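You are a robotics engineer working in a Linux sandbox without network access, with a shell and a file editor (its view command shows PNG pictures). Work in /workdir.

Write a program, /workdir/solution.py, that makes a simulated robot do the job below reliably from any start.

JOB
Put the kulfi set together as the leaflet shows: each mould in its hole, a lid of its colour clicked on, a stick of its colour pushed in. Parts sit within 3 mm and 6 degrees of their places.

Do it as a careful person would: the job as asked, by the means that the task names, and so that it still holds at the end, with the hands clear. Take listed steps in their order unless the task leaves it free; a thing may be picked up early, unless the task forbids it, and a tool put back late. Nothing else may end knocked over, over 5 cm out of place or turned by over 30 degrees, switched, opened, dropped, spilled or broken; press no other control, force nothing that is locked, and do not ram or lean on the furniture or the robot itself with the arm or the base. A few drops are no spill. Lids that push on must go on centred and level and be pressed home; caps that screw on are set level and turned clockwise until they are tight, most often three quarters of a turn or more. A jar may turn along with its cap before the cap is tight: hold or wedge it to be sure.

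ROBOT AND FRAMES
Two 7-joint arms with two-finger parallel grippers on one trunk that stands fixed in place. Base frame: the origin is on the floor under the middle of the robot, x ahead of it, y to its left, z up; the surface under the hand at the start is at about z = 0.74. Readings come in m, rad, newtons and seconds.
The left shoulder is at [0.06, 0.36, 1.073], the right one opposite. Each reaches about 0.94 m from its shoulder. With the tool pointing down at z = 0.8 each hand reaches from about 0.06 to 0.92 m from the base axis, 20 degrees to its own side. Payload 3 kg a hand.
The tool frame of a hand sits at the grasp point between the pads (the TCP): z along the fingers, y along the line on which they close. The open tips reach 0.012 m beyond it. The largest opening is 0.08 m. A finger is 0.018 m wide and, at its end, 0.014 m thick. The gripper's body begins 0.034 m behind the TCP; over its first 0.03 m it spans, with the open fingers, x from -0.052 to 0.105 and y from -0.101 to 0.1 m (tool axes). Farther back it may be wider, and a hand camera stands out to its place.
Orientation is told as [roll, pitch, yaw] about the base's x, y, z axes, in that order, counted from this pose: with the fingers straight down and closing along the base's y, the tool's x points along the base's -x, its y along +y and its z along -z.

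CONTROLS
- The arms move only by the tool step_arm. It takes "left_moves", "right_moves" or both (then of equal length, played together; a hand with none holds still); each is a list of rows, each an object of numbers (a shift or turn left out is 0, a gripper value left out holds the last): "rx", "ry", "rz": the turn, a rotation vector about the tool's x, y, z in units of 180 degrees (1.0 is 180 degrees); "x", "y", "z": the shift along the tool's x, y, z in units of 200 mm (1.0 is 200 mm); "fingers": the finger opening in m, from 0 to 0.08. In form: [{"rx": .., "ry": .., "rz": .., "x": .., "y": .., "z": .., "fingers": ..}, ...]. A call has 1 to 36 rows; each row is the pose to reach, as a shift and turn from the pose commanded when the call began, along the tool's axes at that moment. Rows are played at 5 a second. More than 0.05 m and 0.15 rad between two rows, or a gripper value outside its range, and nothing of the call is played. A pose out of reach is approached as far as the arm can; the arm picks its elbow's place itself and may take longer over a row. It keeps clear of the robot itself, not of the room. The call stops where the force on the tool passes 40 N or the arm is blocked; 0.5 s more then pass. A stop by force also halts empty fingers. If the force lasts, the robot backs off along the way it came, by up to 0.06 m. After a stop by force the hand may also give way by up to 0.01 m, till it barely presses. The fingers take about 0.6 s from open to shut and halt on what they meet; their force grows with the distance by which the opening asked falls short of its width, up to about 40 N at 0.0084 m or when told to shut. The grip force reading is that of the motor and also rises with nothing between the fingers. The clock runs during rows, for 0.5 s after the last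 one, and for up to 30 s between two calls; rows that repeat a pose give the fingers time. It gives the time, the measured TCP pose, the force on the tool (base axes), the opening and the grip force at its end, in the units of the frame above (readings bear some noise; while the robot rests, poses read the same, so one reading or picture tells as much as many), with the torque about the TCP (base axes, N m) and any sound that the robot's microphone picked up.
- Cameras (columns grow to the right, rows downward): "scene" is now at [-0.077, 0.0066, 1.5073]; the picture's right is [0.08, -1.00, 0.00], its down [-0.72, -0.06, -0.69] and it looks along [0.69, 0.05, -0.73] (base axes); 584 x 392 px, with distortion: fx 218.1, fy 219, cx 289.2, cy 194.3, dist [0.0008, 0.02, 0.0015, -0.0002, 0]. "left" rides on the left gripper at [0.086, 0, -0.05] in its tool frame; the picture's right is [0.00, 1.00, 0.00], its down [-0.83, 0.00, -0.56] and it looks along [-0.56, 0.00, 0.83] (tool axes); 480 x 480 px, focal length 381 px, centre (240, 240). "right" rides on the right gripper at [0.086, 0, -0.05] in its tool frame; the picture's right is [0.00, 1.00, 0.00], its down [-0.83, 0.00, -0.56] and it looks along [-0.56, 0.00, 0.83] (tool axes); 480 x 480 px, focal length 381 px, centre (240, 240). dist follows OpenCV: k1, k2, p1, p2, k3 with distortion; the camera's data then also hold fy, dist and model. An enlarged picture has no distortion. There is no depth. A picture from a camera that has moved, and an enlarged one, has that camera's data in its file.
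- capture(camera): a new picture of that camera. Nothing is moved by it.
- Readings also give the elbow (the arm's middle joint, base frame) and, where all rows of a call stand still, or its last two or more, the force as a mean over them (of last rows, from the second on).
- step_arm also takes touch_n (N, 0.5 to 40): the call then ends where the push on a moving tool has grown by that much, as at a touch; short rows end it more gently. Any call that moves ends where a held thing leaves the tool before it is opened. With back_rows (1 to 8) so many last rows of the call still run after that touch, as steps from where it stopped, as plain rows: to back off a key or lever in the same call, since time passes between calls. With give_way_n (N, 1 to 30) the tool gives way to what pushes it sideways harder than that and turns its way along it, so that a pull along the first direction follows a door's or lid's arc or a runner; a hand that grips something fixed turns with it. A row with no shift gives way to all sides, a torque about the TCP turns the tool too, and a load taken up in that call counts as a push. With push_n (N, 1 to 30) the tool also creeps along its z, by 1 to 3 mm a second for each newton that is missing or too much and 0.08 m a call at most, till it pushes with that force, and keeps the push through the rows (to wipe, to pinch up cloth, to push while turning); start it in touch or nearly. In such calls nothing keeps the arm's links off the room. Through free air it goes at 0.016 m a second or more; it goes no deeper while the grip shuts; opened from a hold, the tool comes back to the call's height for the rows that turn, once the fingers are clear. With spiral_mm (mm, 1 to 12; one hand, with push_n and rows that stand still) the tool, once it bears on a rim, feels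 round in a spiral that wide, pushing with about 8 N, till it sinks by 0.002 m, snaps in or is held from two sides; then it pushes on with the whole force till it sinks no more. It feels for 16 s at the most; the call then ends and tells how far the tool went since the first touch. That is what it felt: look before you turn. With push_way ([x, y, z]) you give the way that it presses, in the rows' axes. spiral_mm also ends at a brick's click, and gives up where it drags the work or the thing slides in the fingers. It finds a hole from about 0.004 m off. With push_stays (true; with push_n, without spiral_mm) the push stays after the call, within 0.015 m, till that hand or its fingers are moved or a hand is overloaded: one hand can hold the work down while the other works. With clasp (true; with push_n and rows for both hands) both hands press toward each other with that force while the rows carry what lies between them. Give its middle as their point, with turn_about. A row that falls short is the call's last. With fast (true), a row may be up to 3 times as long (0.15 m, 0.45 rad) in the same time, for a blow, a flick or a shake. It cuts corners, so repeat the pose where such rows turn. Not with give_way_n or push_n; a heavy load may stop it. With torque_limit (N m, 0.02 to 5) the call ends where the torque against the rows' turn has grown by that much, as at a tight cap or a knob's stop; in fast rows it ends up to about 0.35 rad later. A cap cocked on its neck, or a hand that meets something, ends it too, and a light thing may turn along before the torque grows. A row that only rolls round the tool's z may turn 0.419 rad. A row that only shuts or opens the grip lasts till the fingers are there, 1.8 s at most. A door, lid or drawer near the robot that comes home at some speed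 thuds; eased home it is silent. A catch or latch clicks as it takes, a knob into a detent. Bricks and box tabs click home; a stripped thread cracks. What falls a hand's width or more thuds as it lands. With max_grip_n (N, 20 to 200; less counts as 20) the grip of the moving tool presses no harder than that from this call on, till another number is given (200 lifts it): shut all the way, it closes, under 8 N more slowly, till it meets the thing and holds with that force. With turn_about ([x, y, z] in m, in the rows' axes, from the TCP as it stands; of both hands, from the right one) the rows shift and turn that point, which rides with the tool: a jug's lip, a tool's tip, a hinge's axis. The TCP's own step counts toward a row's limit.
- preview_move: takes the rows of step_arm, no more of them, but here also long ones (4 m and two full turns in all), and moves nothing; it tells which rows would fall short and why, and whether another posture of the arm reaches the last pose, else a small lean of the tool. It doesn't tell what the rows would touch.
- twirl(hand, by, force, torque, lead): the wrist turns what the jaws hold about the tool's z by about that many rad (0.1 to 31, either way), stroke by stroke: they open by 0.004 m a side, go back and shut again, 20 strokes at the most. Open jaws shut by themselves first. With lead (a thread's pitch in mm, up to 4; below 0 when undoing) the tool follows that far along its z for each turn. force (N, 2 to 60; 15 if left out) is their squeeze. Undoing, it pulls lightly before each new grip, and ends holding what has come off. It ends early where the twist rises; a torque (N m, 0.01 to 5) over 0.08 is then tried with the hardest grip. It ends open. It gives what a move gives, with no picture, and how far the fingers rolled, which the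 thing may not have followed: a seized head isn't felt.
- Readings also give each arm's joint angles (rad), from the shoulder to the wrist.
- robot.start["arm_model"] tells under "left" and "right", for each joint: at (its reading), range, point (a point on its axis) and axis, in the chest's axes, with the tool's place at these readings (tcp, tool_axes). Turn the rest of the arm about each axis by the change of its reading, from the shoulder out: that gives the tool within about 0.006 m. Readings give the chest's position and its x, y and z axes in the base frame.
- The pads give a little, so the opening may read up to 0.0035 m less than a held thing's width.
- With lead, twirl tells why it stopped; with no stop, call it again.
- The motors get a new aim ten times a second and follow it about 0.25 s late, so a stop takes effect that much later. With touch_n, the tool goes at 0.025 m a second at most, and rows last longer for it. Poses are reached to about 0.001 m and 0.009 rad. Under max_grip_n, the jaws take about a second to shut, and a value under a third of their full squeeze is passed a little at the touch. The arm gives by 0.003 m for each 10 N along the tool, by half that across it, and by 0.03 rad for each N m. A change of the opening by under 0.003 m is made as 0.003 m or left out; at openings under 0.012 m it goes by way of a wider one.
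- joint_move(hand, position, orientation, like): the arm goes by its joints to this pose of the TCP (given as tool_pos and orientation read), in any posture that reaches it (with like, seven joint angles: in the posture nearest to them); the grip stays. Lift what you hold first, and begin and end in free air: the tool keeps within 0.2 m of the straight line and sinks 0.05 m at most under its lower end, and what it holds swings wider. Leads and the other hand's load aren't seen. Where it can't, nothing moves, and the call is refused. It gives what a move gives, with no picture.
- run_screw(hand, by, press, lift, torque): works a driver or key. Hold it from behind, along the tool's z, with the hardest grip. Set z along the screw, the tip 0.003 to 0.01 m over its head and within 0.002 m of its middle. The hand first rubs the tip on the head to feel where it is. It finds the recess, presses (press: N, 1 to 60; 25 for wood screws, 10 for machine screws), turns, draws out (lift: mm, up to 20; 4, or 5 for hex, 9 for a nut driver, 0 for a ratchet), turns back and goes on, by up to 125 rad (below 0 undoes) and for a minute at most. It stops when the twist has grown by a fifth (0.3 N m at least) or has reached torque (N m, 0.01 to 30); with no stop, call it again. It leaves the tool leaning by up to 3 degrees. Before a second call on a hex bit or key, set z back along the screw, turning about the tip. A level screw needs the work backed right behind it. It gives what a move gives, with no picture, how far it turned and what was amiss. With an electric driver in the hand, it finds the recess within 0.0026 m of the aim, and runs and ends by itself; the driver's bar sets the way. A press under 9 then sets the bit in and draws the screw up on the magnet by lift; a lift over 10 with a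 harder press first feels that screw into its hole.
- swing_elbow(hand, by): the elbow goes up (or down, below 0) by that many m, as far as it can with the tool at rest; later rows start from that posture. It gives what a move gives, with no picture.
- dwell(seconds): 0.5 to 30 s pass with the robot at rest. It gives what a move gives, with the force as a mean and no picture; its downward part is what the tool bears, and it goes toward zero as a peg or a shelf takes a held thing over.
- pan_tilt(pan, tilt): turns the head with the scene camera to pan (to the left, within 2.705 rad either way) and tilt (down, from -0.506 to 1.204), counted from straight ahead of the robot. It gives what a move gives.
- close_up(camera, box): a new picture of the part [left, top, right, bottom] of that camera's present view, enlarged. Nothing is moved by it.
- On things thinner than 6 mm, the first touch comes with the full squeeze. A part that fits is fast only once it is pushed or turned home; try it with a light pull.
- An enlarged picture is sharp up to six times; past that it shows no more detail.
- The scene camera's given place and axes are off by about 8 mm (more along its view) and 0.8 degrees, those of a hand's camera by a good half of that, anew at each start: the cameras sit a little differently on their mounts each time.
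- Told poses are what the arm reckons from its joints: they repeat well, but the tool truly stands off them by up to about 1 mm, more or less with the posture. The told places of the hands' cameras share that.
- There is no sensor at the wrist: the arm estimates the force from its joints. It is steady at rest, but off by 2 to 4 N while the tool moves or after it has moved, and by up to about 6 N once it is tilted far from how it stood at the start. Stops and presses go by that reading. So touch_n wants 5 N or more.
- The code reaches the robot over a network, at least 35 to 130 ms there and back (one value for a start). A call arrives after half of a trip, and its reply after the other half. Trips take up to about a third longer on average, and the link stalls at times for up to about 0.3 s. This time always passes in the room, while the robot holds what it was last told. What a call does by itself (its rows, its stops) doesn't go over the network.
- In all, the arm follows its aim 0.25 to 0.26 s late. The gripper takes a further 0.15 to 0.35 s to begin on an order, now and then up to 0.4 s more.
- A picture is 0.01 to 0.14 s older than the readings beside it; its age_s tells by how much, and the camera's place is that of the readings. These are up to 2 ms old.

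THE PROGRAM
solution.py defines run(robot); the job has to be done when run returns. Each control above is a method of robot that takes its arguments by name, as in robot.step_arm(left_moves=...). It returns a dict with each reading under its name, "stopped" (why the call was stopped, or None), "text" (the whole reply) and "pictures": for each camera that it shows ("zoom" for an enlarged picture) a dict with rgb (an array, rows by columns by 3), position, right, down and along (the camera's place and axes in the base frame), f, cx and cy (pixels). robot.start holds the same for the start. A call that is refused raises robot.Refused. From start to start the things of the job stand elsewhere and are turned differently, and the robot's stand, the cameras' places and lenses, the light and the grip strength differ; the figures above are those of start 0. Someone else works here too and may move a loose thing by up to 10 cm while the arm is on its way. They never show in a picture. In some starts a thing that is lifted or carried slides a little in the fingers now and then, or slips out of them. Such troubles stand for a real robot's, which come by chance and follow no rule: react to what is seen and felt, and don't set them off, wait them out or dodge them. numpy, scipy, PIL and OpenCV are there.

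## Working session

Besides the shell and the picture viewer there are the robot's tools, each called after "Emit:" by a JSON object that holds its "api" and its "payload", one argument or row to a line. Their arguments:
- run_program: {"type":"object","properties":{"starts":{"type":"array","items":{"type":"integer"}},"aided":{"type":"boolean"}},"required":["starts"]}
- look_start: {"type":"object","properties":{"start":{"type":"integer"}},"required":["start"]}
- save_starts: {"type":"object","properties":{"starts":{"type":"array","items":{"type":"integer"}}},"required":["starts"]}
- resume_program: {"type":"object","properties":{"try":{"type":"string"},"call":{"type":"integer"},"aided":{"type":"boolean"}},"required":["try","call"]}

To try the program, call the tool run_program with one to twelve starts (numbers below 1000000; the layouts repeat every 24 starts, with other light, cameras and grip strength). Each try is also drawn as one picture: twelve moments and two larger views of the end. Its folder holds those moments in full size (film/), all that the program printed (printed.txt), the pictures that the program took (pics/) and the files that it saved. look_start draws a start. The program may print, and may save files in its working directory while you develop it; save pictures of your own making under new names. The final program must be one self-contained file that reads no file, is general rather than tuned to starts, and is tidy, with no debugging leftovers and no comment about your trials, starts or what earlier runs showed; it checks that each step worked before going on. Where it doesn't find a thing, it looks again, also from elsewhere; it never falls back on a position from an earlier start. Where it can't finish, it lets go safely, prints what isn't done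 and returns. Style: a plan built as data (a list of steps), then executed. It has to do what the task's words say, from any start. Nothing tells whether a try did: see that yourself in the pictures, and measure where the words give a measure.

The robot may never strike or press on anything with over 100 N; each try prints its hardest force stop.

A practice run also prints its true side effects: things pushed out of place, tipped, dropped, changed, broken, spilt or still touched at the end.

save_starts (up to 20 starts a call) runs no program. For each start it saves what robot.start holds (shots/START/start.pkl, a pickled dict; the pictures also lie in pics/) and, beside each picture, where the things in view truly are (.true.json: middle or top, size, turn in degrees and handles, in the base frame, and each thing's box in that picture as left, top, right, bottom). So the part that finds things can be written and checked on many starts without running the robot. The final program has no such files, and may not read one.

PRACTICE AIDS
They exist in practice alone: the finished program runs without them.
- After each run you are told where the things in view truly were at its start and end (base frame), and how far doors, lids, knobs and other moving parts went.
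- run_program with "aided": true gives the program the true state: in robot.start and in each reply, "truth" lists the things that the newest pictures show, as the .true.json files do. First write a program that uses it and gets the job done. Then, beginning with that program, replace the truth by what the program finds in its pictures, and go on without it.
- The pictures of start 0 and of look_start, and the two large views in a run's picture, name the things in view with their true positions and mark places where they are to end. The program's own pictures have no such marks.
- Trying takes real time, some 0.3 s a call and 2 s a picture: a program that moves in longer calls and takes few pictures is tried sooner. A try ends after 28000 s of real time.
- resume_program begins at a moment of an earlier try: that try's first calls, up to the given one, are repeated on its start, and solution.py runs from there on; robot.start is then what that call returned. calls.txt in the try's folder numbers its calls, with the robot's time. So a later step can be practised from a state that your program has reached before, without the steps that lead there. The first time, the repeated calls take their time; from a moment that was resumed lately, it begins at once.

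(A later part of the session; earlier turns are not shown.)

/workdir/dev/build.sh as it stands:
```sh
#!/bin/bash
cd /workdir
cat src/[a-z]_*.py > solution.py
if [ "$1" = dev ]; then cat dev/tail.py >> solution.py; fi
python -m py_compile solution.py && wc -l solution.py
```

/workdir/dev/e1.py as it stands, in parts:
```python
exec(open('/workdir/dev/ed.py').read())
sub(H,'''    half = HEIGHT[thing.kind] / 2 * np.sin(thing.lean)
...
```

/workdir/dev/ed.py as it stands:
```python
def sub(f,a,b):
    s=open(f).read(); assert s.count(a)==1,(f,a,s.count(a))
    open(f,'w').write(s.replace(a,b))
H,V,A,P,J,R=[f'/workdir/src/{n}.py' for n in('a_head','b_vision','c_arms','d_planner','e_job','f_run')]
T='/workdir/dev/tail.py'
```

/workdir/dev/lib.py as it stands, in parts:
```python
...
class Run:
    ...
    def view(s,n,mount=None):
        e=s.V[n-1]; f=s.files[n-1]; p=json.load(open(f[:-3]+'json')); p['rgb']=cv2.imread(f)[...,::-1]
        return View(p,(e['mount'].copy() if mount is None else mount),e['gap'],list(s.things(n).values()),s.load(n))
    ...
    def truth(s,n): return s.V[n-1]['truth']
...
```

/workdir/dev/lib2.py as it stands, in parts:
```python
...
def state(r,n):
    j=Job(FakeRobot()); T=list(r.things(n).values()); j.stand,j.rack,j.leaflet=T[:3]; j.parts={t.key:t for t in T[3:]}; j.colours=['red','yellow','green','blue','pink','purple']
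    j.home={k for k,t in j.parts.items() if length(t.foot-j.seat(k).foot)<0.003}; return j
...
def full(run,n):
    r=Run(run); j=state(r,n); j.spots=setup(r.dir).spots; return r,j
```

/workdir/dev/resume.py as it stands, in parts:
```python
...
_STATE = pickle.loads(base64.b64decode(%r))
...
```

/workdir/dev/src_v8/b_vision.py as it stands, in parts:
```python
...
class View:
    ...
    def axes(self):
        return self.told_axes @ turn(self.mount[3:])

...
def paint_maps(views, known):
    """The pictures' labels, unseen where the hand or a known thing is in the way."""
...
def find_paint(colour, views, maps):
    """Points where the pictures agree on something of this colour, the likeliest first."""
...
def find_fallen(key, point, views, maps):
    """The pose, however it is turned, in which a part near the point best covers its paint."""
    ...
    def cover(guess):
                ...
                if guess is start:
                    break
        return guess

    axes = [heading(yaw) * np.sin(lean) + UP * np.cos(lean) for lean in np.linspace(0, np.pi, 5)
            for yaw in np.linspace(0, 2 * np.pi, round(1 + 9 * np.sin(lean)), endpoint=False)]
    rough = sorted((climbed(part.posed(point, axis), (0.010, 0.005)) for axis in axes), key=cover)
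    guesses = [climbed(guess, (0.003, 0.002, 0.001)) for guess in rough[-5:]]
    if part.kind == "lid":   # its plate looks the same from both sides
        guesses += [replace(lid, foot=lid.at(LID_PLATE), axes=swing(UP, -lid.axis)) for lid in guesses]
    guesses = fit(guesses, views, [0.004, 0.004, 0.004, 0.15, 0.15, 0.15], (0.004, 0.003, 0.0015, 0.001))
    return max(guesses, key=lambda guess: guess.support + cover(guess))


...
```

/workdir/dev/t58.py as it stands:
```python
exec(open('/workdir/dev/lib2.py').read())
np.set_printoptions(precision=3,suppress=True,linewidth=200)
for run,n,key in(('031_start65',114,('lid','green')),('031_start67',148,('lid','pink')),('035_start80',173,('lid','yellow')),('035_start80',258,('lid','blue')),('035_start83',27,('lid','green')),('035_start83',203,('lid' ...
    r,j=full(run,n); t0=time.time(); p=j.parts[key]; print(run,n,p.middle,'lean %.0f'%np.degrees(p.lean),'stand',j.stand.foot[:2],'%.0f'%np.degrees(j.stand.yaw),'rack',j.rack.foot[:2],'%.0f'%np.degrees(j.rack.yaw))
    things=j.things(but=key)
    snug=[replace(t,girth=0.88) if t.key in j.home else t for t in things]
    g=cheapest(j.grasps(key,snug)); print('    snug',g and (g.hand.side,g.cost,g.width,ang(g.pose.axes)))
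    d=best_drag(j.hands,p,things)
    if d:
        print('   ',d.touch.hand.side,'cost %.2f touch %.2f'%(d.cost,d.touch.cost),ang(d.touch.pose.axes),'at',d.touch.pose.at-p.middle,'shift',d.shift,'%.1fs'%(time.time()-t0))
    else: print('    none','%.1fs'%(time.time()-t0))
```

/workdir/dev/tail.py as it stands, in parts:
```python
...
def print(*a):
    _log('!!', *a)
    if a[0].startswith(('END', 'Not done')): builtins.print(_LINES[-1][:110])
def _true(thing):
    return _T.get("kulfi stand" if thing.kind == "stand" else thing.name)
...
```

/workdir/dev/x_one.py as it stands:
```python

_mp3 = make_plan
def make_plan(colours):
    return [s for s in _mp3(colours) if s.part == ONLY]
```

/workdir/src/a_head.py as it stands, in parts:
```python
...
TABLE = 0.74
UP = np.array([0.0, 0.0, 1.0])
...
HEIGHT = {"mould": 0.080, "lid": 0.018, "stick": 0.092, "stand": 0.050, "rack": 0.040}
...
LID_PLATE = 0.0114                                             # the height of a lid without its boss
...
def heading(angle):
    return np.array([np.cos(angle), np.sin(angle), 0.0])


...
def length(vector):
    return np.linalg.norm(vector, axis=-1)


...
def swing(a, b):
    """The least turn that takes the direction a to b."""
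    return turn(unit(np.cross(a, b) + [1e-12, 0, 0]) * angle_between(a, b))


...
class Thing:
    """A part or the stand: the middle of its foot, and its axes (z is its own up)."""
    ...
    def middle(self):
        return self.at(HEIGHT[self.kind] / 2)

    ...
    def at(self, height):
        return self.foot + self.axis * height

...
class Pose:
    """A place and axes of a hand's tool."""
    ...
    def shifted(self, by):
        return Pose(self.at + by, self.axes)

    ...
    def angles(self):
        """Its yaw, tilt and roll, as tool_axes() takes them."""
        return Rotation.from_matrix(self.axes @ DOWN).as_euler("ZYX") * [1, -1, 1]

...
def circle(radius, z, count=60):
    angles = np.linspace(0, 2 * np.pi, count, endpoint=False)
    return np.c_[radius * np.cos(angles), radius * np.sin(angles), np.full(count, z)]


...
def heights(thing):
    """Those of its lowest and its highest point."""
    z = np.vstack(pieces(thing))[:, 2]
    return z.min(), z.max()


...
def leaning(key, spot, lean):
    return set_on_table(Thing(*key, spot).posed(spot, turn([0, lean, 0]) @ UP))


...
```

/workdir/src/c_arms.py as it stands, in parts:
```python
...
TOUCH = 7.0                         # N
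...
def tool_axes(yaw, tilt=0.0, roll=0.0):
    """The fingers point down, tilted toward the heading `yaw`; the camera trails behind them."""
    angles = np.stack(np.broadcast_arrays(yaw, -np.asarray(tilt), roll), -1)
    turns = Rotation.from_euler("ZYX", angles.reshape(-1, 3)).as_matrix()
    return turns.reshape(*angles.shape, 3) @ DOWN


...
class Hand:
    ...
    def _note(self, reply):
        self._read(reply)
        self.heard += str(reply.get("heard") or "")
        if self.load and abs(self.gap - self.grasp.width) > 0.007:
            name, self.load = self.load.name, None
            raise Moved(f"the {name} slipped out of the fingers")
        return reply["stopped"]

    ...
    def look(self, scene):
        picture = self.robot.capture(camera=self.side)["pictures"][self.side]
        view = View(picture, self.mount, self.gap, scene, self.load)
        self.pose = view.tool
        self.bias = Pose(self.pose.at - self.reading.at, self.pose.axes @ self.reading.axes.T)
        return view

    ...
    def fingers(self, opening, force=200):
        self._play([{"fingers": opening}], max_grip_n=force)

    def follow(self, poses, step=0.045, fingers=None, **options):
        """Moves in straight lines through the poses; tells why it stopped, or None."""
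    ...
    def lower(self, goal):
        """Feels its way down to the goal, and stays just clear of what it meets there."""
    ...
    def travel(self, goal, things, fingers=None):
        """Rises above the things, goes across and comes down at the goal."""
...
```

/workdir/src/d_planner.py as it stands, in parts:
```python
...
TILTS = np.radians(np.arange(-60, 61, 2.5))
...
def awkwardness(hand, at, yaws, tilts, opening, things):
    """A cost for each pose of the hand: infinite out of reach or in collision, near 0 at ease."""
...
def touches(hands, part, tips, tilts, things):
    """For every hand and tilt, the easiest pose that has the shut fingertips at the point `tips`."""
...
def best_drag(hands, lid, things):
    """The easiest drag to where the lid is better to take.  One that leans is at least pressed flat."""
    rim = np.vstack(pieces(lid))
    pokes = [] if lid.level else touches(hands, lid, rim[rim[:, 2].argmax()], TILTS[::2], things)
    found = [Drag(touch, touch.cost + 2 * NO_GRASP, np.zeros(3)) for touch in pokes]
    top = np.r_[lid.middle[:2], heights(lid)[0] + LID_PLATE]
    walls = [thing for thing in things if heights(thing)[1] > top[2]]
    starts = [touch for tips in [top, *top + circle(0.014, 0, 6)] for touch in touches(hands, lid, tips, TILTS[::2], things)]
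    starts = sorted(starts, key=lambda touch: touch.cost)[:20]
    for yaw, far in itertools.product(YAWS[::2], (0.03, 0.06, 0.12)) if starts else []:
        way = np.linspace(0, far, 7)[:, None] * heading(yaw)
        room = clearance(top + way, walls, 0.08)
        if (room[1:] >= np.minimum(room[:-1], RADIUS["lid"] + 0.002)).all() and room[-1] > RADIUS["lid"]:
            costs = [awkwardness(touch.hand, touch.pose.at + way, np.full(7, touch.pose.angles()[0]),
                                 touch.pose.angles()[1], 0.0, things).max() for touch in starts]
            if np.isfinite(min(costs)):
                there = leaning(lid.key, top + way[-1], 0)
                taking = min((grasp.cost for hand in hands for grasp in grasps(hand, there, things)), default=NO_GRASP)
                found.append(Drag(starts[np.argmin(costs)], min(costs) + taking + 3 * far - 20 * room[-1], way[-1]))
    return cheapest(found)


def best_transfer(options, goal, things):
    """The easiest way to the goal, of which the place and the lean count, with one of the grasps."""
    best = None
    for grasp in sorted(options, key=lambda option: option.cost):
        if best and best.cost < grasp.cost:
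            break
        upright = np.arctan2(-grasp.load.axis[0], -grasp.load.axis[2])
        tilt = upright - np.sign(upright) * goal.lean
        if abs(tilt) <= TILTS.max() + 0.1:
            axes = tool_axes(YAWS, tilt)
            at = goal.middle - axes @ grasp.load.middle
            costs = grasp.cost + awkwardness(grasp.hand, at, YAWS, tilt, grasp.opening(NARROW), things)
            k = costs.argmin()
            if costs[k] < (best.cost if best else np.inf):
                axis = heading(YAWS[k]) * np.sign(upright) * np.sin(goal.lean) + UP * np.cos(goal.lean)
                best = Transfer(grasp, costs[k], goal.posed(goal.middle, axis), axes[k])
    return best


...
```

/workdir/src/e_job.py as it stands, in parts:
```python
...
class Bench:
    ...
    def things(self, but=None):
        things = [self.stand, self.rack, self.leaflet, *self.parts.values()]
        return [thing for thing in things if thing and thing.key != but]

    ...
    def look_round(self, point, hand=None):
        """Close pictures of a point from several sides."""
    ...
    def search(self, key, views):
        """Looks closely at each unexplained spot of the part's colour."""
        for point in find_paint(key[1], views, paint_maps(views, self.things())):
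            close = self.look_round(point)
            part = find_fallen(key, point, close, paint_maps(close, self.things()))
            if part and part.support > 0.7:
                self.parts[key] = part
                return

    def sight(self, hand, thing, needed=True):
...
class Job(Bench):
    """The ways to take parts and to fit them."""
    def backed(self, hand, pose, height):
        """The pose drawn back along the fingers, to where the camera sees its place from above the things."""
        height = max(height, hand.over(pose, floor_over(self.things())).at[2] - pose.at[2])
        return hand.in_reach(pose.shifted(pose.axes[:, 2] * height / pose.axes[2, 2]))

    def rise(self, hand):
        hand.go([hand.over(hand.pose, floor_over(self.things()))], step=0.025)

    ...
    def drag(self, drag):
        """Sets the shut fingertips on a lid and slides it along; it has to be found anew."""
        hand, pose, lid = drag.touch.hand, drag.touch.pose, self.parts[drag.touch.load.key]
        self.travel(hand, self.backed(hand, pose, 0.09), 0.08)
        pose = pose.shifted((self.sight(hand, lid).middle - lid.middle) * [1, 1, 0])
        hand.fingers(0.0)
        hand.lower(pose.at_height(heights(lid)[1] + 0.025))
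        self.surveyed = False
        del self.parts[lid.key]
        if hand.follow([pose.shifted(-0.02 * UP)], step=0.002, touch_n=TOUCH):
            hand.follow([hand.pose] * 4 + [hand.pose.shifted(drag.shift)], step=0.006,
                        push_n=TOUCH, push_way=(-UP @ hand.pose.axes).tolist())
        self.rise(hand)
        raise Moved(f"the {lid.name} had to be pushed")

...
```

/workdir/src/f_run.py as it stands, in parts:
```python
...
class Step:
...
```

View /workdir/dev/v.png

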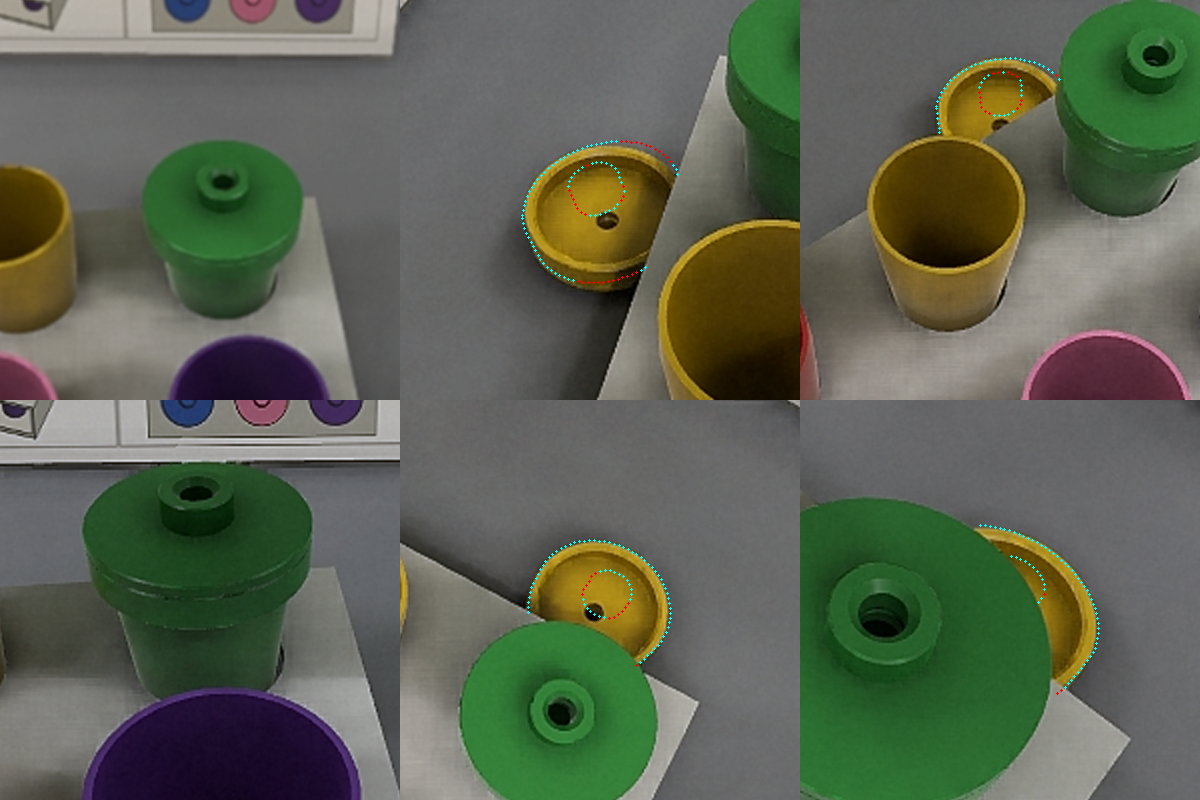

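```bash
cd /workdir; sed -n '330,375p' src/b_vision.py; cat > dev/t60.py <<'E'
exec(open('/workdir/dev/lib2.py').read())
for run,a,n,key in (('036_start80',31,49,('lid','yellow')),('035_start80',148,172,('lid','yellow'))):
    r=Run(run); j=state(r,n); j.parts.pop(key,None); name=f'{key[1]} {key[0]}'
    far=[r.view(k) for k in range(a-11,a+1)]; close=[r.view(k) for k in range(n-5,n+1)]
    t=next((r.truth(k).get(name) for k in range(n-5,n+1) if r.truth(k).get(name)),None)
    P=find_paint(key[1],far,paint_maps(far,j.things())); print(P,t['centre'])
    p=min(P,key=lambda p:length(p-t['centre']))
    for v in close: v.scene=j.things()
    _f=fit
    def fit(g,*a,**k):
        o=_f(g,*a,**k)
        for x,y in zip(g,o): print('  ',(x.middle-t['centre'])*1e3,'%.0f'%np.degrees(x.lean),'->',(y.middle-t['centre'])*1e3,'%.0f'%np.degrees(y.lean),'%.2f'%y.support)
        return o
    q=find_fallen(key,p,close,paint_maps(close,j.things()))
    fit([leaning(key,np.array(t['centre']),np.pi)],close,[0.004, 0.004, 0.004, 0.15, 0.15, 0.15], (0.004, 0.003, 0.0015, 0.001))
    fit=_f
E
python dev/t60.py
```

```text
                matrix[np.ix_(columns, columns)] += rows.T @ (rows * weights[:, None])
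                pull[columns] += rows.T @ (offsets * weights)
            step = np.linalg.solve(matrix, pull)
        moved += step
        for thing, height, change in zip(things, pivots, step.reshape(-1, 6)):
            centre = thing.at(height) + frame @ change[:3]
            thing.axes = turn(frame @ change[3:]) @ thing.axes
            thing.foot = centre - thing.axis * height
        for camera, change in zip(cameras, step.reshape(-1, 6)[len(things):]):
            camera += change
    for thing in things:
        thing.support = support(thing, views)
    return things


def support(thing, views, within=0.0012):
    """The share of the thing's outline that lies on edges of its colour."""
    hits, shown = 0, 0
    for view in views:
        points, _, offsets, found = find_edges(thing, view, within)
        if len(points):
            limit = np.maximum(2.4, within * view.f / view.local(points)[:, 2])
            hits += np.sum(found & (np.abs(offsets) < limit))
            shown += len(points)
    return hits / (shown + 10)


def snugness(thing, views):
    """Like the support, but an edge counts the more, the closer it lies and the more it crosses the axis."""
    hits, shown = 0, 0
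    for view in views:
        _, normals, offsets, found = find_edges(thing, view, 0.001)
        weights = 1 + 5 * (normals @ unit(view.project(thing.middle) - view.project(thing.foot) + 1e-9)) ** 2
        hits += np.sum(weights * found / (1 + offsets ** 2))
        shown += weights.sum()
    return hits / (shown + 20)


def resting(thing):
    """The slack of a thing at rest: standing on the table or in the rack, or else fallen."""
    if thing.kind == "stand":
        return [0.02, 0.02, 0, 0, 0, 0.2]
    if not thing.level:
        return [0.02, 0.02, 0.0005, 0.02, 0.02, 0.3]
    return [0.02, 0.02, 0, 0.03, 0.03, 0] if thing.kind == "stick" else [0.02, 0.02, 0, 0, 0, 0]

[array([0.79, 0.01, 0.75]), array([ 0.79, -0.02,  0.75]), array([0.76, 0.01, 0.81])] [0.79, -0.003, 0.749]
   [-0.  1.  7.] 5 -> [-0.02  1.24  6.82] 1 0.84
   [0. 1. 7.] 4 -> [-0.02  1.24  6.83] 1 0.84
   [5. 1. 7.] 20 -> [0.88 1.28 7.73] 7 0.85
   [-0.  1.  8.] 7 -> [0.01 1.23 6.88] 1 0.84
   [5. 2. 7.] 21 -> [2.06 1.6  7.38] 9 0.82
   [-0.32  1.41  0.42] 175 -> [-0.1   1.31 -0.45] 180 0.96
   [-0.39  1.28  0.42] 176 -> [-0.11  1.31 -0.46] 180 0.97
   [2.81 1.24 0.78] 160 -> [-0.11  1.31 -0.34] 179 0.97
   [-0.65  1.45  1.45] 173 -> [-0.1   1.32 -0.46] 180 0.96
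   [2.65 1.96 0.83] 159 -> [0.16 1.38 0.05] 175 0.96
   [0. 0. 0.] 180 -> [-0.1   1.32 -0.45] 180 0.97
[array([0.8 , 0.02, 0.75]), array([0.77, 0.02, 0.79]), array([0.74, 0.03, 0.83])] [0.802, 0.019, 0.749]
   [ 2.  3. 15.] 38 -> [ 5.94  2.4  12.82] 35 0.43
   [ 2.  5. 15.] 41 -> [ 5.24  4.12 13.45] 37 0.41
   [ 3.  3. 15.] 41 -> [ 6.09  2.45 12.52] 35 0.41
   [ 3.  3. 15.] 41 -> [ 6.    2.73 12.61] 35 0.40
   [ 5.  1. 10.] 35 -> [2.24 0.77 8.01] 12 0.74
   [-1.78  1.44  9.82] 142 -> [1.28 1.71 6.87] 149 0.45
   [-1.78  2.91 10.01] 139 -> [ 0.19  3.36 10.42] 142 0.35
   [-0.9   1.22  9.98] 139 -> [0.96 1.81 9.75] 144 0.39
   [-0.85  1.05 10.01] 139 -> [1.08 1.91 9.51] 144 0.37
   [1.25 0.61 4.58] 145 -> [1.87 0.77 5.62] 151 0.45
   [0. 0. 0.] 180 -> [-1.18  0.9  -0.14] 177 0.97
```

```bash
cd /workdir; cat > /tmp/e4.py <<'E'
exec(open('/workdir/dev/ed.py').read())
sub(V,'''    if part.kind == "lid":   # its plate looks the same from both sides
        guesses += [replace(lid, foot=lid.at(LID_PLATE), axes=swing(UP, -lid.axis)) for lid in guesses]
''','''    if part.kind == "lid":   # its plate looks the same from both sides, and it mostly lies flat on the table
        flat = [leaning(key, spot, lean) for spot in (point, guesses[-1].middle) for lean in (0, np.pi)]
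        guesses += [replace(lid, foot=lid.at(LID_PLATE), axes=swing(UP, -lid.axis)) for lid in guesses]
        guesses += fit(flat, views, resting, (0.010, 0.006, 0.003))
''')
sub(V,'''    return max(guesses, key=lambda guess: guess.support + cover(guess))''','''    return max(guesses, key=lambda guess: guess.support + 0.5 * cover(guess))''')
E
python /tmp/e4.py; cat > dev/t60.py <<'E'
exec(open('/workdir/dev/lib2.py').read())
for run,a,n,key,k in (('036_start80',31,43,('lid','yellow'),0),('036_start80',31,49,('lid','yellow'),1),('035_start80',148,160,('lid','yellow'),0),('035_start80',148,166,('lid','yellow'),1),('035_start80',148,172,('lid','yellow'),2)):
    r=Run(run); j=state(r,n); j.parts.pop(key,None); name=f'{key[1]} {key[0]}'
    far=[r.view(k) for k in range(a-11,a+1)]; close=[r.view(k) for k in range(n-5,n+1)]
    t=next((r.truth(k).get(name) for k in range(n-11,n+1) if r.truth(k).get(name)),None)
    P=find_paint(key[1],far,paint_maps(far,j.things())); p=P[k]
    for v in close: v.scene=j.things()
    y=find_fallen(key,p,close,paint_maps(close,j.things()))
    print(run,n,p,y and ((y.middle-t['centre'])*1e3,'%.0f'%np.degrees(y.lean),'%.2f'%y.support))
E
python dev/t60.py; (timeout 560 python dev/t52.py 035_start8[0-3] > /tmp/a.txt &  timeout 560 python dev/t52.py 035_start8[4-7] 034 > /tmp/b.txt; wait); cat /tmp/a.txt /tmp/b.txt
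```

```text
036_start80 43 [0.79 0.01 0.75] (array([ 7.35, -3.19, 11.72]), '41', '0.50')
036_start80 49 [ 0.79 -0.02  0.75] (array([-0.09,  1.31, -0.46]), '180', '0.97')
035_start80 160 [0.8  0.02 0.75] (array([-0.84,  0.77, -0.36]), '178', '0.97')
035_start80 166 [0.77 0.02 0.79] (array([-0.86,  0.66, -0.09]), '180', '0.96')
035_start80 172 [0.74 0.03 0.83] (array([-1.19,  0.9 , -0.13]), '177', '0.97')
035_start80 97 green lid ('sup 0.98 lean 1', (array([-0.23, -0.37, -0.  ]), 0)) 8s
035_start80 125 green lid ('sup 0.98 lean 1', (array([-1.26, -0.27,  0.1 ]), 0)) 8s
035_start81 97 green lid ('sup 0.97 lean 1', (array([-0.92, -1.58, -0.25]), 0)) 9s
035_start81 165 red lid ('sup 0.98 lean 179', (array([-0.56, -0.8 , -0.62]), 180)) 8s
035_start82 46 blue lid ('sup 0.97 lean 167', None) 8s
035_start82 68 red lid ('sup 0.97 lean 0', (array([-1.78,  1.18,  0.08]), 0)) 8s
035_start83 134 yellow lid ('sup 0.97 lean 178', (array([ 0.7 , -2.26, -0.88]), 180)) 8s
035_start83 162 yellow lid ('sup 0.99 lean 178', (array([ 0.22, -1.58, -0.49]), 180)) 8s
034_start77 46 purple lid ('sup 0.98 lean 178', None) 8s
034_start77 73 purple lid ('sup 0.98 lean 178', None) 8s
035_start84 46 purple lid ('sup 0.97 lean 1', None) 8s
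035_start84 125 green lid ('sup 0.97 lean 179', (array([0.94, 0.  , 0.17]), 180)) 8s
035_start85 103 green lid ('sup 0.96 lean 0', (array([ 0.22, -0.71, -0.22]), 0)) 8s
035_start85 138 yellow lid ('sup 0.93 lean 55', (array([-0.38, -0.27,  0.18]), 55)) 9s
035_start86 116 green lid ('sup 0.96 lean 17', (array([0.01, 1.36, 0.36]), 16)) 8s
035_start86 160 red lid ('sup 0.97 lean 1', (array([0.05, 1.49, 0.19]), 0)) 8s
035_start87 112 yellow lid ('sup 0.98 lean 179', (array([-0.84, -0.13, -0.04]), 180)) 8s
035_start87 140 yellow lid ('sup 0.98 lean 179', (array([-1.26, -0.65, -0.18]), 180)) 9s
```

```bash
cd /workdir; cat > /tmp/e5.py <<'E'
exec(open('/workdir/dev/ed.py').read())
sub(V,'fit(flat, views, resting, (0.010, 0.006, 0.003))','fit(flat, views, resting, (0.016, 0.010, 0.006, 0.003))')
sub(J,'''        for point in find_paint(key[1], views, paint_maps(views, self.things())):
            close = self.look_round(point)
            part = find_fallen(key, point, close, paint_maps(close, self.things()))
            if part and part.support > 0.7:
                self.parts[key] = part
                return
''','''        best = None
        for point in find_paint(key[1], views, paint_maps(views, self.things())):
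            close = self.look_round(point)
            part = find_fallen(key, point, close, paint_maps(close, self.things()))
            if part and part.support > (best.support if best else 0.7):
                best = part
            if best and best.support > 0.88:
                break
        if best:
            self.parts[key] = best
''')
E
python /tmp/e5.py; python dev/t60.py | head -1; cat > /tmp/x.py <<'E'

def _exp(j):
    hand=j.hands[1]
    def show(tag,o=None):
        print(tag,'at',hand.pose.at*1e3,'gap',hand.gap, o and (o['right_contact_force'],o['stopped']))
    play=hand._play
    def p2(rows,**k):
        o=hand.robot.step_arm(right_moves=rows,**k); _S['o']=o; return hand._note(o)
    hand._play=p2
    for colour,mode,off,tilt,yaw,shift in (('red','plain',0,0,40,(0,-0.05,0)),('yellow','push',0.014,10,40,(0.03,-0.05,0)),('purple','plain',-0.014,25,20,(-0.05,0,0)),('blue','push',-0.014,25,20,(-0.05,-0.02,0)),('pink','table',0,-10,40,(0,0.06,0)),('pink','tableplain',0,-10,40,(0,0.06,0))):
        lid=j.parts['lid',colour]; axes=tool_axes(np.radians(yaw),np.radians(tilt))
        tips=lid.at(LID_PLATE)+heading(np.radians(yaw))*off
        if mode.startswith('table'): tips=np.array([0.74,-0.26,TABLE])
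        pose=Pose(tips-axes@[0.009*np.sign(tilt),0,0.012],axes)
        j.travel(hand,j.backed(hand,pose,0.09),0.08); j.look(hand); t=_true(lid); print(colour,mode,'before',t and t['centre'])
        hand.fingers(0.0); hand.lower(pose.shifted(0.02*UP))
        hand.follow([pose.shifted(-0.02*UP)],step=0.002,touch_n=TOUCH); show(' touch',_S['o'])
        for k in range(3):
            if mode.endswith('plain'): hand.follow([hand.pose.shifted(np.array(shift)/3)],step=0.006)
            else: hand.follow([hand.pose.shifted(np.array(shift)/3)],step=0.006,push_n=TOUCH,push_way=(-UP@hand.pose.axes).tolist())
            show(' slid',_S['o'])
        j.rise(hand); j.travel(hand,j.backed(hand,pose,0.09),0.08); j.look(hand); t=_true(lid); print('   after',t and t['centre'], 'seen', fit([replace(lid,foot=lid.foot+shift)],[j.look(hand)],resting,(0.02,0.01,0.005,0.002))[0].foot*1e3-lid.foot*1e3)
def make_plan(colours): return [Step('exp',_exp)]
def _restore(j):
    T = [Thing(**t) for t in _STATE['things']]
    j.stand, j.rack, j.leaflet = T[:3]; j.parts = {t.key: t for t in T[3:]}; j.spots = _STATE['spots']
    j.colours = ['red', 'yellow', 'green', 'blue', 'pink', 'purple']
    for h in j.hands: h.mount[:] = _STATE['mounts'][h.side]
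Job.learn_table = _restore
E
python dev/resume.py 035_start83 28 /tmp/x.py
```

```text
036_start80 43 [0.79 0.01 0.75] (array([ 7.35, -3.19, 11.72]), '41', '0.50')
2056 solution.py
call 69
```

Emit:
{"api": "resume_program", "payload": {
  "try": "035_start83",
  "call": 69,
  "aided": true
}}

```text
start 83: the program ran to its end; ended at 267 s after 81 calls; force stops 2, the hardest at 40 N; side effects: none; picture: runs/037_start83/film.png
truly, at the start (base frame, m): kulfi stand middle [0.803, -0.051, 0.765], turned 24.0 degrees; red mould middle [0.636, 0.276, 0.78], turned -92.0 degrees; red stick middle [0.605, 0.049, 0.791], turned -87.0 degrees; yellow mould middle [0.72, 0.212, 0.78], turned -124.0 degrees; yellow stick middle [0.598, 0.184, 0.791], turned -87.0 degrees; green mould middle [0.912, 0.355, 0.78], turned 117.0 degrees; green stick middle [0.608, 0.004, 0.791], turned -87.0 degrees; blue mould middle [0.717, 0.314, 0.78], turned -88.0 degrees; blue stick middle [0.603, 0.094, 0.791], turned -87.0 degrees; pink mould middle [0.688, 0.128, 0.78], turned -130.0 degrees; pink stick middle [0.61, -0.041, 0.791], turned -87.0 degrees; purple mould middle [0.807, 0.22, 0.78], turned 32.0 degrees; purple stick middle [0.601, 0.139, 0.791], turned -87.0 degrees; red lid middle [0.606, -0.397, 0.749], turned 50.0 degrees; yellow lid middle [0.692, -0.375, 0.749], turned 50.0 degrees; green lid middle [0.899, 0.103, 0.749], turned 79.0 degrees
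truly, at the end (base frame, m): kulfi stand middle [0.729, -0.016, 0.765], turned 82.0 degrees; red mould middle [0.582, 0.25, 0.78], turned -80.0 degrees; red stick middle [0.605, 0.049, 0.791], turned -87.0 degrees; yellow mould middle [0.72, 0.212, 0.78], turned -124.0 degrees; yellow stick middle [0.598, 0.184, 0.791], turned -87.0 degrees; green mould middle [0.912, 0.355, 0.78], turned 117.0 degrees; green stick middle [0.608, 0.004, 0.791], turned -87.0 degrees; blue mould middle [0.717, 0.314, 0.78], turned -88.0 degrees; blue stick middle [0.603, 0.094, 0.791], turned -87.0 degrees; pink mould middle [0.688, 0.128, 0.78], turned -130.0 degrees; pink stick middle [0.61, -0.041, 0.791], turned -87.0 degrees; purple mould middle [0.807, 0.22, 0.78], turned 32.0 degrees; purple stick middle [0.601, 0.139, 0.791], turned -87.0 degrees; red lid middle [0.606, -0.397, 0.749], turned 50.0 degrees; yellow lid middle [0.718, -0.417, 0.749], turned 49.0 degrees; green lid middle [0.899, 0.103, 0.749], turned 79.0 degrees
[267s p18] !! END cpu 2 home 0
```

```bash
cd /workdir; cat runs/037*/log.txt | cut -c1-260 | grep -v "stop touch"
```

```text
[148s p1] !! red plain before [0.606, -0.397, 0.749]
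[156s p1] !!  touch at [ 605.7 -399.3  770.9] gap 0.0 ([-0.2, 1.1, 0.1], "stopped in row 9 (right hand): the force on the tool changed by as much as was asked; the commanded pose now lies on the row's line, as far along as the tool got")
[157s p1] !!  slid at [ 605.1 -416.2  771.2] gap 0.0 ([-0.4, 0.5, -0.1], None)
[158s p1] !!  slid at [ 605.1 -432.3  771.2] gap 0.0 ([-0.9, 1.0, 0.2], None)
[159s p1] !!  slid at [ 605.3 -449.5  771. ] gap 0.0 ([-0.8, 0.2, -0.2], None)
[163s p3] !!    after [0.606, -0.397, 0.749] seen [  0.  -32.9   0. ]
[166s p4] !! yellow push before [0.692, -0.375, 0.749]
[175s p4] !!  touch at [ 708.3 -363.7  765. ] gap 0.0 ([0.0, 0.0, 0.5], "stopped in row 13 (right hand): the force on the tool changed by as much as was asked; the commanded pose now lies on the row's line, as far along as the tool got")
[177s p4] !!  slid at [ 718.7 -378.9  765. ] gap 0.0 ([-1.6, 2.2, 6.4], None)
[178s p4] !!  slid at [ 727.9 -396.1  764.9] gap 0.0 ([-0.7, 2.5, 5.9], None)
[179s p4] !!  slid at [ 738.1 -412.8  764.9] gap 0.0 ([-1.0, 2.2, 7.7], None)
[183s p6] !!    after [0.718, -0.417, 0.749] seen [ 26.5 -41.4  -0. ]
[185s p7] !! purple plain before None
[194s p7] !!  touch at [ 641.8 -280.7  769.7] gap 0.0 ([1.0, 1.3, 1.1], "stopped in row 10 (right hand): the force on the tool changed by as much as was asked; the commanded pose now lies on the row's line, as far along as the tool got")
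[195s p7] !!  slid at [ 624.8 -281.   770. ] gap 0.0 ([0.3, 1.8, 1.3], None)
[197s p7] !!  slid at [ 608.2 -280.9  769.1] gap 0.0 ([0.4, 2.1, 1.0], None)
[198s p7] !!  slid at [ 591.8 -280.5  769.2] gap 0.0 ([1.8, 0.6, 1.1], None)
[201s p9] !!    after None seen [-26.2   1.7   0. ]
[204s p10] !! blue push before None
[213s p10] !!  touch at [ 572.  -182.6  769.7] gap 0.0 ([-0.6, 1.4, 2.3], "stopped in row 12 (right hand): the force on the tool changed by as much as was asked; the commanded pose now lies on the row's line, as far along as the tool got")
[214s p10] !!  slid at [ 555.6 -189.2  765.9] gap 0.0 ([-0.8, 1.5, 0.0], None)
[216s p10] !!  slid at [ 538.8 -196.4  757.7] gap 0.0 ([-1.5, 1.7, 0.4], None)
[217s p10] !!  slid at [ 524.5 -201.7  755.3] gap 0.0 ([3.7, 3.0, 6.2], None)
[220s p12] !!    after None seen [-26.2  -7.8   0. ]
[223s p13] !! pink table before None
[233s p13] !!  touch at [ 735.4 -264.5  754.1] gap 0.0 ([-0.5, 0.7, 0.9], "stopped in row 13 (right hand): the force on the tool changed by as much as was asked; the commanded pose now lies on the row's line, as far along as the tool got")
[234s p13]    stop stopped in row 3 (right hand): the force on the tool passed its limit at 40 N (the readings are from after the stop); the commanded pose is now the measured one None heard None z 0.7535 F [0.2, -0.1, 0.8] gap 0.0086
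[234s p13] !!  slid at [ 736.3 -259.3  754.3] gap 0.0086 ([0.2, -0.1, 0.8], 'stopped in row 3 (right hand): the force on the tool passed its limit at 40 N (the readings are from after the stop); the commanded pose is now the measured one')
[236s p13]    stop stopped in row 4 (right hand): the force on the tool passed its limit at 40 N (the readings are from after the stop); the commanded pose is now the measured one None heard None z 0.7533 F [-0.5, -0.3, 0.6] gap 0.0
[236s p13] !!  slid at [ 736.5 -247.5  754.1] gap 0.0 ([-0.5, -0.3, 0.6], 'stopped in row 4 (right hand): the force on the tool passed its limit at 40 N (the readings are from after the stop); the commanded pose is now the measured one')
[237s p13] !!  slid at [ 737.4 -231.   754.2] gap 0.0 ([-2.9, -8.6, 8.5], None)
[241s p15] !!    after None seen [ 0. 60.  0.]
[243s p16] !! pink tableplain before None
[253s p16] !!  touch at [ 735.2 -264.7  754.3] gap 0.0 ([-0.1, -0.5, 1.4], "stopped in row 13 (right hand): the force on the tool changed by as much as was asked; the commanded pose now lies on the row's line, as far along as the tool got")
[255s p16] !!  slid at [ 735.1 -244.2  754.4] gap 0.0 ([-0.4, -1.1, 0.5], None)
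[256s p16] !!  slid at [ 734.7 -224.3  754.2] gap 0.0 ([-0.3, -1.4, 1.0], None)
[257s p16] !!  slid at [ 735.3 -206.2  756.3] gap 0.0 ([-0.2, -5.5, 3.5], None)
[262s p18] !!    after None seen [ 0. 60.  0.]
[267s p18] !! The kulfi set is put together.
[267s p18] !! END cpu 2 home 0
```

```bash
cd /workdir; cat > /tmp/e6.py <<'E'
exec(open('/workdir/dev/ed.py').read())
sub(P,'''    top = np.r_[lid.middle[:2], heights(lid)[0] + LID_PLATE]
    walls = [thing for thing in things if heights(thing)[1] > top[2]]
    starts = [touch for tips in [top, *top + circle(0.014, 0, 6)] for touch in touches(hands, lid, tips, TILTS[::2], things)]
''','''    top = lid.at(HEIGHT["lid"]) if lid.lean < 0.5 else np.r_[lid.middle[:2], heights(lid)[0] + LID_PLATE]
    walls = [thing for thing in things if heights(thing)[1] > top[2]]
    starts = [touch for tips in top + circle(0.004, 0, 4) for touch in touches(hands, lid, tips, TILTS[::2], things)]
''')
sub(J,'''            hand.follow([hand.pose] * 4 + [hand.pose.shifted(drag.shift)], step=0.006,
                        push_n=TOUCH, push_way=(-UP @ hand.pose.axes).tolist())
''','''            pressed = hand.pose.shifted(-0.0025 * UP)
            hand.follow([pressed] * 3 + [pressed.shifted(drag.shift)], step=0.005, touch_n=3 * TOUCH)
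''')
E
python /tmp/e6.py; python dev/t58.py
```

```text
031_start65 114 [ 0.615 -0.022  0.755] lean 15 stand [0.697 0.001] -98 rack [ 0.488 -0.032] 92
    snug None
    none 4.3s
031_start67 148 [ 0.599 -0.086  0.765] lean 61 stand [0.651 0.033] -105 rack [0.516 0.052] 86
    snug None
    right cost 0.16 touch 1.40 yaw 90 tilt 25 at [ 0.    -0.001  0.   ] shift [-0.06  -0.104  0.   ] 14.0s
035_start80 173 [0.804 0.02  0.757] lean 13 stand [0.689 0.059] -85 rack [0.504 0.124] 90
    snug None
    left cost 1.48 touch 2.40 yaw 170 tilt -10 at [0.009 0.003 0.022] shift [0.021 0.118 0.   ] 7.1s
035_start80 258 [0.558 0.026 0.75 ] lean 173 stand [0.689 0.059] -85 rack [0.504 0.124] 90
    snug None
    none 4.4s
035_start83 27 [0.899 0.103 0.749] lean 0 stand [ 0.729 -0.024] -97 rack [0.604 0.072] 92
    snug None
    left cost 2.68 touch 2.09 yaw -20 tilt 30 at [-0.002 -0.001  0.024] shift [-0.015  0.026  0.   ] 8.4s
035_start83 203 [ 0.718 -0.     0.812] lean 116 stand [ 0.728 -0.025] -97 rack [0.604 0.072] 92
    snug None
    right cost 16.07 touch 0.07 yaw 40 tilt 5 at [0.004 0.003 0.039] shift [0. 0. 0.] 4.4s
035_start85 273 [0.581 0.022 0.788] lean 161 stand [0.658 0.065] -87 rack [0.528 0.004] 84
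    snug None
    right cost 8.74 touch 1.16 yaw 170 tilt 5 at [-0.008 -0.003  0.013] shift [-0.021 -0.118  0.   ] 5.9s
035_start85 206 [0.662 0.1   0.799] lean 0 stand [0.658 0.065] -87 rack [0.528 0.004] 84
    snug ('right', np.float64(1.2803555275502032), 0.05, 'yaw 90 tilt -0')
    none 3.6s
035_start85 139 [0.667 0.105 0.815] lean 55 stand [0.658 0.065] -87 rack [0.528 0.004] 84
    snug None
    right cost 16.22 touch 0.22 yaw 60 tilt 10 at [0.012 0.016 0.035] shift [0. 0. 0.] 4.4s
035_start87 232 [ 0.668 -0.083  0.814] lean 115 stand [0.671 0.004] -95 rack [0.548 0.144] 96
    snug None
    right cost -0.59 touch 0.65 yaw 40 tilt -10 at [-0.005 -0.008  0.002] shift [-0.021 -0.118  0.   ] 13.9s
```

```bash
cd /workdir; cat > /tmp/e7.py <<'E'
exec(open('/workdir/dev/ed.py').read())
sub(P,'''    starts = [touch for tips in top + circle(0.004, 0, 4) for touch in touches(hands, lid, tips, TILTS[::2], things)]
''','''    starts = [replace(touch, cost=touch.cost + 60 * length(aside))   # on the boss or, worse, beside it
              for aside in np.vstack([circle(0.004, 0, 4), circle(0.015, -0.004, 6)])
              for touch in touches(hands, lid, top + aside, TILTS[::2], things)]
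''')
sub(P,'''            costs = [awkwardness(touch.hand, touch.pose.at + way, np.full(7, touch.pose.angles()[0]),
                                 touch.pose.angles()[1], 0.0, things).max() for touch in starts]
''','''            costs = [awkwardness(touch.hand, touch.pose.at + way, np.full(7, touch.pose.angles()[0]),
                                 touch.pose.angles()[1], 0.0, things).max(initial=touch.cost) for touch in starts]
''')
E
python /tmp/e7.py; (cat dev/x_one.py; echo "ONLY=('lid','green'); ATTEMPTS=6") > /tmp/x.py; python dev/resume.py 031_start65 114 /tmp/x.py
```

```text
2058 solution.py
call 283
```

Emit:
{"api": "resume_program", "payload": {
  "try": "031_start65",
  "call": 283,
  "aided": true
}}

```text
start 65: the program ran to its end; ended at 1451 s after 371 calls; force stops 0; side effects: none; picture: runs/038_start65/film.png
truly, at the start (base frame, m): kulfi stand middle [0.773, 0.044, 0.765], turned -117.0 degrees; red mould middle [0.717, 0.449, 0.78], turned -32.0 degrees; red stick middle [0.488, -0.055, 0.791], turned -88.0 degrees; yellow mould middle [0.563, 0.299, 0.78], turned -24.0 degrees; yellow stick middle [0.484, 0.08, 0.791], turned -88.0 degrees; green mould middle [0.585, 0.092, 0.78], turned -16.0 degrees; green stick middle [0.49, -0.1, 0.791], turned -88.0 degrees; blue mould middle [0.644, 0.262, 0.78], turned -120.0 degrees; blue stick middle [0.487, -0.01, 0.791], turned -88.0 degrees; pink mould middle [0.815, 0.356, 0.78], turned 159.0 degrees; pink stick middle [0.491, -0.145, 0.791], turned -88.0 degrees; purple mould middle [0.686, 0.347, 0.78], turned 81.0 degrees; purple stick middle [0.485, 0.035, 0.791], turned -88.0 degrees; red lid middle [0.522, -0.348, 0.749], turned -169.0 degrees;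 yellow lid middle [0.831, -0.396, 0.749], turned -81.0 degrees; green lid middle [0.579, -0.045, 0.749], turned -108.0 degrees
truly, at the end (base frame, m): kulfi stand middle [0.699, -0.001, 0.765], turned -98.0 degrees; red mould middle [0.743, 0.064, 0.788], turned -61.0 degrees; red stick middle [0.488, -0.055, 0.791], turned -88.0 degrees; yellow mould middle [0.734, -0.006, 0.788], turned -44.0 degrees; yellow stick middle [0.484, 0.08, 0.791], turned -88.0 degrees; green mould middle [0.724, -0.076, 0.788], turned -16.0 degrees; green stick middle [0.49, -0.1, 0.791], turned -88.0 degrees; blue mould middle [0.673, 0.073, 0.788], turned -131.0 degrees; blue stick middle [0.487, -0.01, 0.791], turned -88.0 degrees; pink mould middle [0.665, 0.004, 0.788], turned 149.0 degrees; pink stick middle [0.491, -0.145, 0.791], turned -88.0 degrees; purple mould middle [0.655, -0.066, 0.788], turned 72.0 degrees; purple stick middle [0.485, 0.035, 0.791], turned -88.0 degrees; red lid middle [0.522, -0.348, 0.749], turned -169.0 degrees; yellow lid middle [0.831, -0.396, 0.749], turned -81.0 degrees; green lid middle [0.618, 0.016, 0.754], turned 131.0 degrees
[1451s p150] !! Not done: fit the green lid
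[1451s p150] !! END cpu 231 home 6
```

```bash
cd /workdir; cat runs/038*/log.txt | cut -c1-200 | grep -v "seated sup"; (cat dev/x_one.py; echo "ONLY=('lid','yellow'); ATTEMPTS=6") > /tmp/x.py; python dev/resume.py 035_start85 139 /tmp/x.py
```

```text
[560s p12] FIND ALL
[586s p18]    found; weak [] missing [] home 6
[586s p18] LEARNT ['red', 'yellow', 'green', 'blue', 'pink', 'purple'] [[1.6, 3.6, 4.2, -5.2, -5.1, -3.4], [-1.8, 5.7, -5.7, 0.6, 5.7, 3.6]]
[586s p18]    sup [0.94, 0.81, 0.0, 0.95, 0.93, 0.96, 0.96, 0.93, 0.85, 0.79, 0.7, 0.84, 0.74, 0.85, 0.0, 0.0, 0.0, 0.0, 0.0, 0.0, 0.95]
[586s p18] !!  DRAG green lid right cost 1.4 yaw 170 tilt -20 [615.7 -22.9 756.4] by [-20.8 118.2   0. ]
[617s p19]    sight green lid sup 0.92 shift [-0.6  1.5 -0.3] err[-0.8  1.7  1.2]
[627s p19]    stop touch 7.0 heard None z 0.7736 F [0.7, 0.8, 0.0] gap 0.0
[635s p19] !! fit the green lid: the green lid had to be pushed
[678s p31] FIND ALL
[733s p43] !! SEARCH ('lid', 'green') ('sup 0.97 lean 13', array([615.4, -17.6, 754.7]), 'err[-0.6  1.4 -0.3]', 15)
[733s p43]    found; weak [('green stick', 0.65)] missing [] home 6
[733s p43] !!  DRAG green lid left cost 1.2 yaw 170 tilt -20 [615.4 -17.6 754.7] by [-20.8 118.2   0. ]
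[768s p43]    unwind right [-2.374, 1.271, 2.251, 2.461, -0.85, 1.717, 0.251]
[784s p44]    sight green lid sup 0.87 shift [ 2.1 -1.6  1.2] err[ 1.4 -0.1  0.9]
[794s p44]    stop touch 7.0 heard None z 0.7739 F [2.5, 1.4, 3.5] gap 0.0
[802s p44] !! fit the green lid: the green lid had to be pushed
[845s p56] FIND ALL
[887s p68] !! SEARCH ('lid', 'green') ('sup 0.97 lean 13', array([615.2, -12.5, 754.4]), 'err[-0.8  1.5 -0.6]', 15)
[887s p68]    found; weak [] missing [] home 6
[887s p68] !!  DRAG green lid right cost 1.6 yaw 170 tilt -25 [615.2 -12.5 754.4] by [-20.8 118.2   0. ]
[925s p69]    sight green lid sup 0.91 shift [0.1 0.2 0.3] err[-0.7  1.6 -0.3]
[935s p69]    stop touch 7.0 heard None z 0.7733 F [2.1, -0.1, 0.1] gap 0.0
[943s p69] !! fit the green lid: the green lid had to be pushed
[985s p81] FIND ALL
[1052s p93]    unwind right [-2.377, 1.248, 2.253, 2.452, -0.836, 1.71, 0.244]
[1076s p99] !! SEARCH ('lid', 'green') ('sup 0.96 lean 14', array([617.2, -12. , 754.5]), 'err[ 1.2  0.  -0.5]', 15)
[1076s p99]    found; weak [] missing [] home 6
[1076s p99] !!  DRAG green lid left cost 1.9 yaw 170 tilt -25 [617.2 -12.  754.5] by [-20.8 118.2   0. ]
[1114s p100]    sight green lid sup 0.91 shift [0.2 0.1 1.4] err[1.3 0.  0.9]
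[1123s p100]    stop touch 7.0 heard None z 0.7738 F [-0.4, -0.1, 1.5] gap 0.0
[1131s p100] !! fit the green lid: the green lid had to be pushed
[1174s p112] FIND ALL
[1209s p118]    unwind left [0.021, -0.733, -0.487, 2.534, -0.328, 1.297, -0.26]
[1239s p124] !! SEARCH ('lid', 'green') ('sup 0.97 lean 14', array([615.5,  -8.2, 754.8]), 'err[-0.5  1.8 -0.2]', 14)
[1239s p124]    found; weak [('green stick', 0.64)] missing [] home 6
[1239s p124] !!  DRAG green lid left cost 1.6 yaw -170 tilt -20 [615.5  -8.2 754.8] by [-20.8 118.2   0. ]
[1280s p125]    sight green lid sup 0.88 shift [ 2.1 -1.6  1. ] err[1.6 0.1 0.8]
[1291s p125]    stop touch 7.0 heard None z 0.7743 F [-0.8, 0.8, 1.9] gap 0.0
[1299s p125] !! fit the green lid: the green lid had to be pushed
[1340s p137] FIND ALL
[1383s p149] !! SEARCH ('lid', 'green') ('sup 0.97 lean 13', array([615.7,   3.3, 754.5]), 'err[-0.3  1.3  0.5]', 14)
[1383s p149]    found; weak [] missing [] home 6
[1383s p149] !!  DRAG green lid right cost 1.6 yaw -170 tilt -20 [615.7   3.3 754.5] by [-20.8 118.2   0. ]
[1420s p150]    sight green lid sup 0.91 shift [-0.2  0.3  0.2] err[-0.5  1.7  0.8]
[1430s p150]    stop touch 7.0 heard None z 0.7735 F [1.2, -0.4, 0.3] gap 0.0
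[1438s p150] !! fit the green lid: the green lid had to be pushed
[1446s p150]    unwind right [-2.536, 1.1, 2.29, 2.484, -0.733, 1.566, 0.119]
[1451s p150] !! Not done: fit the green lid
[1451s p150] !! END cpu 231 home 6
2058 solution.py
call 338
```

Emit:
{"api": "resume_program", "payload": {
  "try": "035_start85",
  "call": 338,
  "aided": true
}}

```text
start 85: the program ran to its end; ended at 1263 s after 341 calls; force stops 0; side effects: none; picture: runs/039_start85/film.png
truly, at the start (base frame, m): kulfi stand middle [0.778, 0.214, 0.765], turned 73.0 degrees; red mould middle [0.685, 0.027, 0.78], turned 102.0 degrees; red stick middle [0.525, -0.02, 0.791], turned -96.0 degrees; yellow mould middle [0.633, -0.085, 0.78], turned -124.0 degrees; yellow stick middle [0.539, 0.114, 0.791], turned -96.0 degrees; green mould middle [0.523, 0.469, 0.78], turned 119.0 degrees; green stick middle [0.521, -0.065, 0.791], turned -96.0 degrees; blue mould middle [0.592, 0.395, 0.78], turned -5.0 degrees; blue stick middle [0.53, 0.025, 0.791], turned -96.0 degrees; pink mould middle [0.593, 0.301, 0.78], turned 49.0 degrees; pink stick middle [0.516, -0.109, 0.791], turned -96.0 degrees; purple mould middle [0.749, 0.41, 0.78], turned -74.0 degrees; purple stick middle [0.534, 0.07, 0.791], turned -96.0 degrees; red lid middle [0.677, -0.387, 0.749], turned -154.0 degrees; yellow lid middle [0.895, -0.19, 0.749], turned -133.0 degrees; green lid middle [0.757, -0.206, 0.749], turned -17.0 degrees
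truly, at the end (base frame, m): kulfi stand middle [0.659, 0.065, 0.765], turned 93.0 degrees; red mould middle [0.691, 0.137, 0.788], turned 111.0 degrees; red stick middle [0.525, -0.02, 0.791], turned -96.0 degrees; yellow mould middle [0.694, 0.067, 0.788], turned -133.0 degrees; yellow stick middle [0.539, 0.114, 0.791], turned -96.0 degrees; green mould middle [0.697, -0.003, 0.788], turned 80.0 degrees; green stick middle [0.521, -0.065, 0.791], turned -96.0 degrees; blue mould middle [0.621, 0.133, 0.788], turned -15.0 degrees; blue stick middle [0.53, 0.025, 0.791], turned -96.0 degrees; pink mould middle [0.625, 0.064, 0.788], turned 50.0 degrees; pink stick middle [0.516, -0.109, 0.791], turned -96.0 degrees; purple mould middle [0.627, -0.006, 0.788], turned -84.0 degrees; purple stick middle [0.534, 0.07, 0.791], turned -96.0 degrees; red lid middle [0.677, -0.387, 0.749], turned -154.0 degrees; yellow lid middle [0.674, 0.108, 0.815], turned 158.0 degrees; green lid middle [0.697, -0.003, 0.829], turned 16.0 degrees
[1263s p144] !! Not done: fit the yellow lid
[1263s p144] !! END cpu 150 home 7
```

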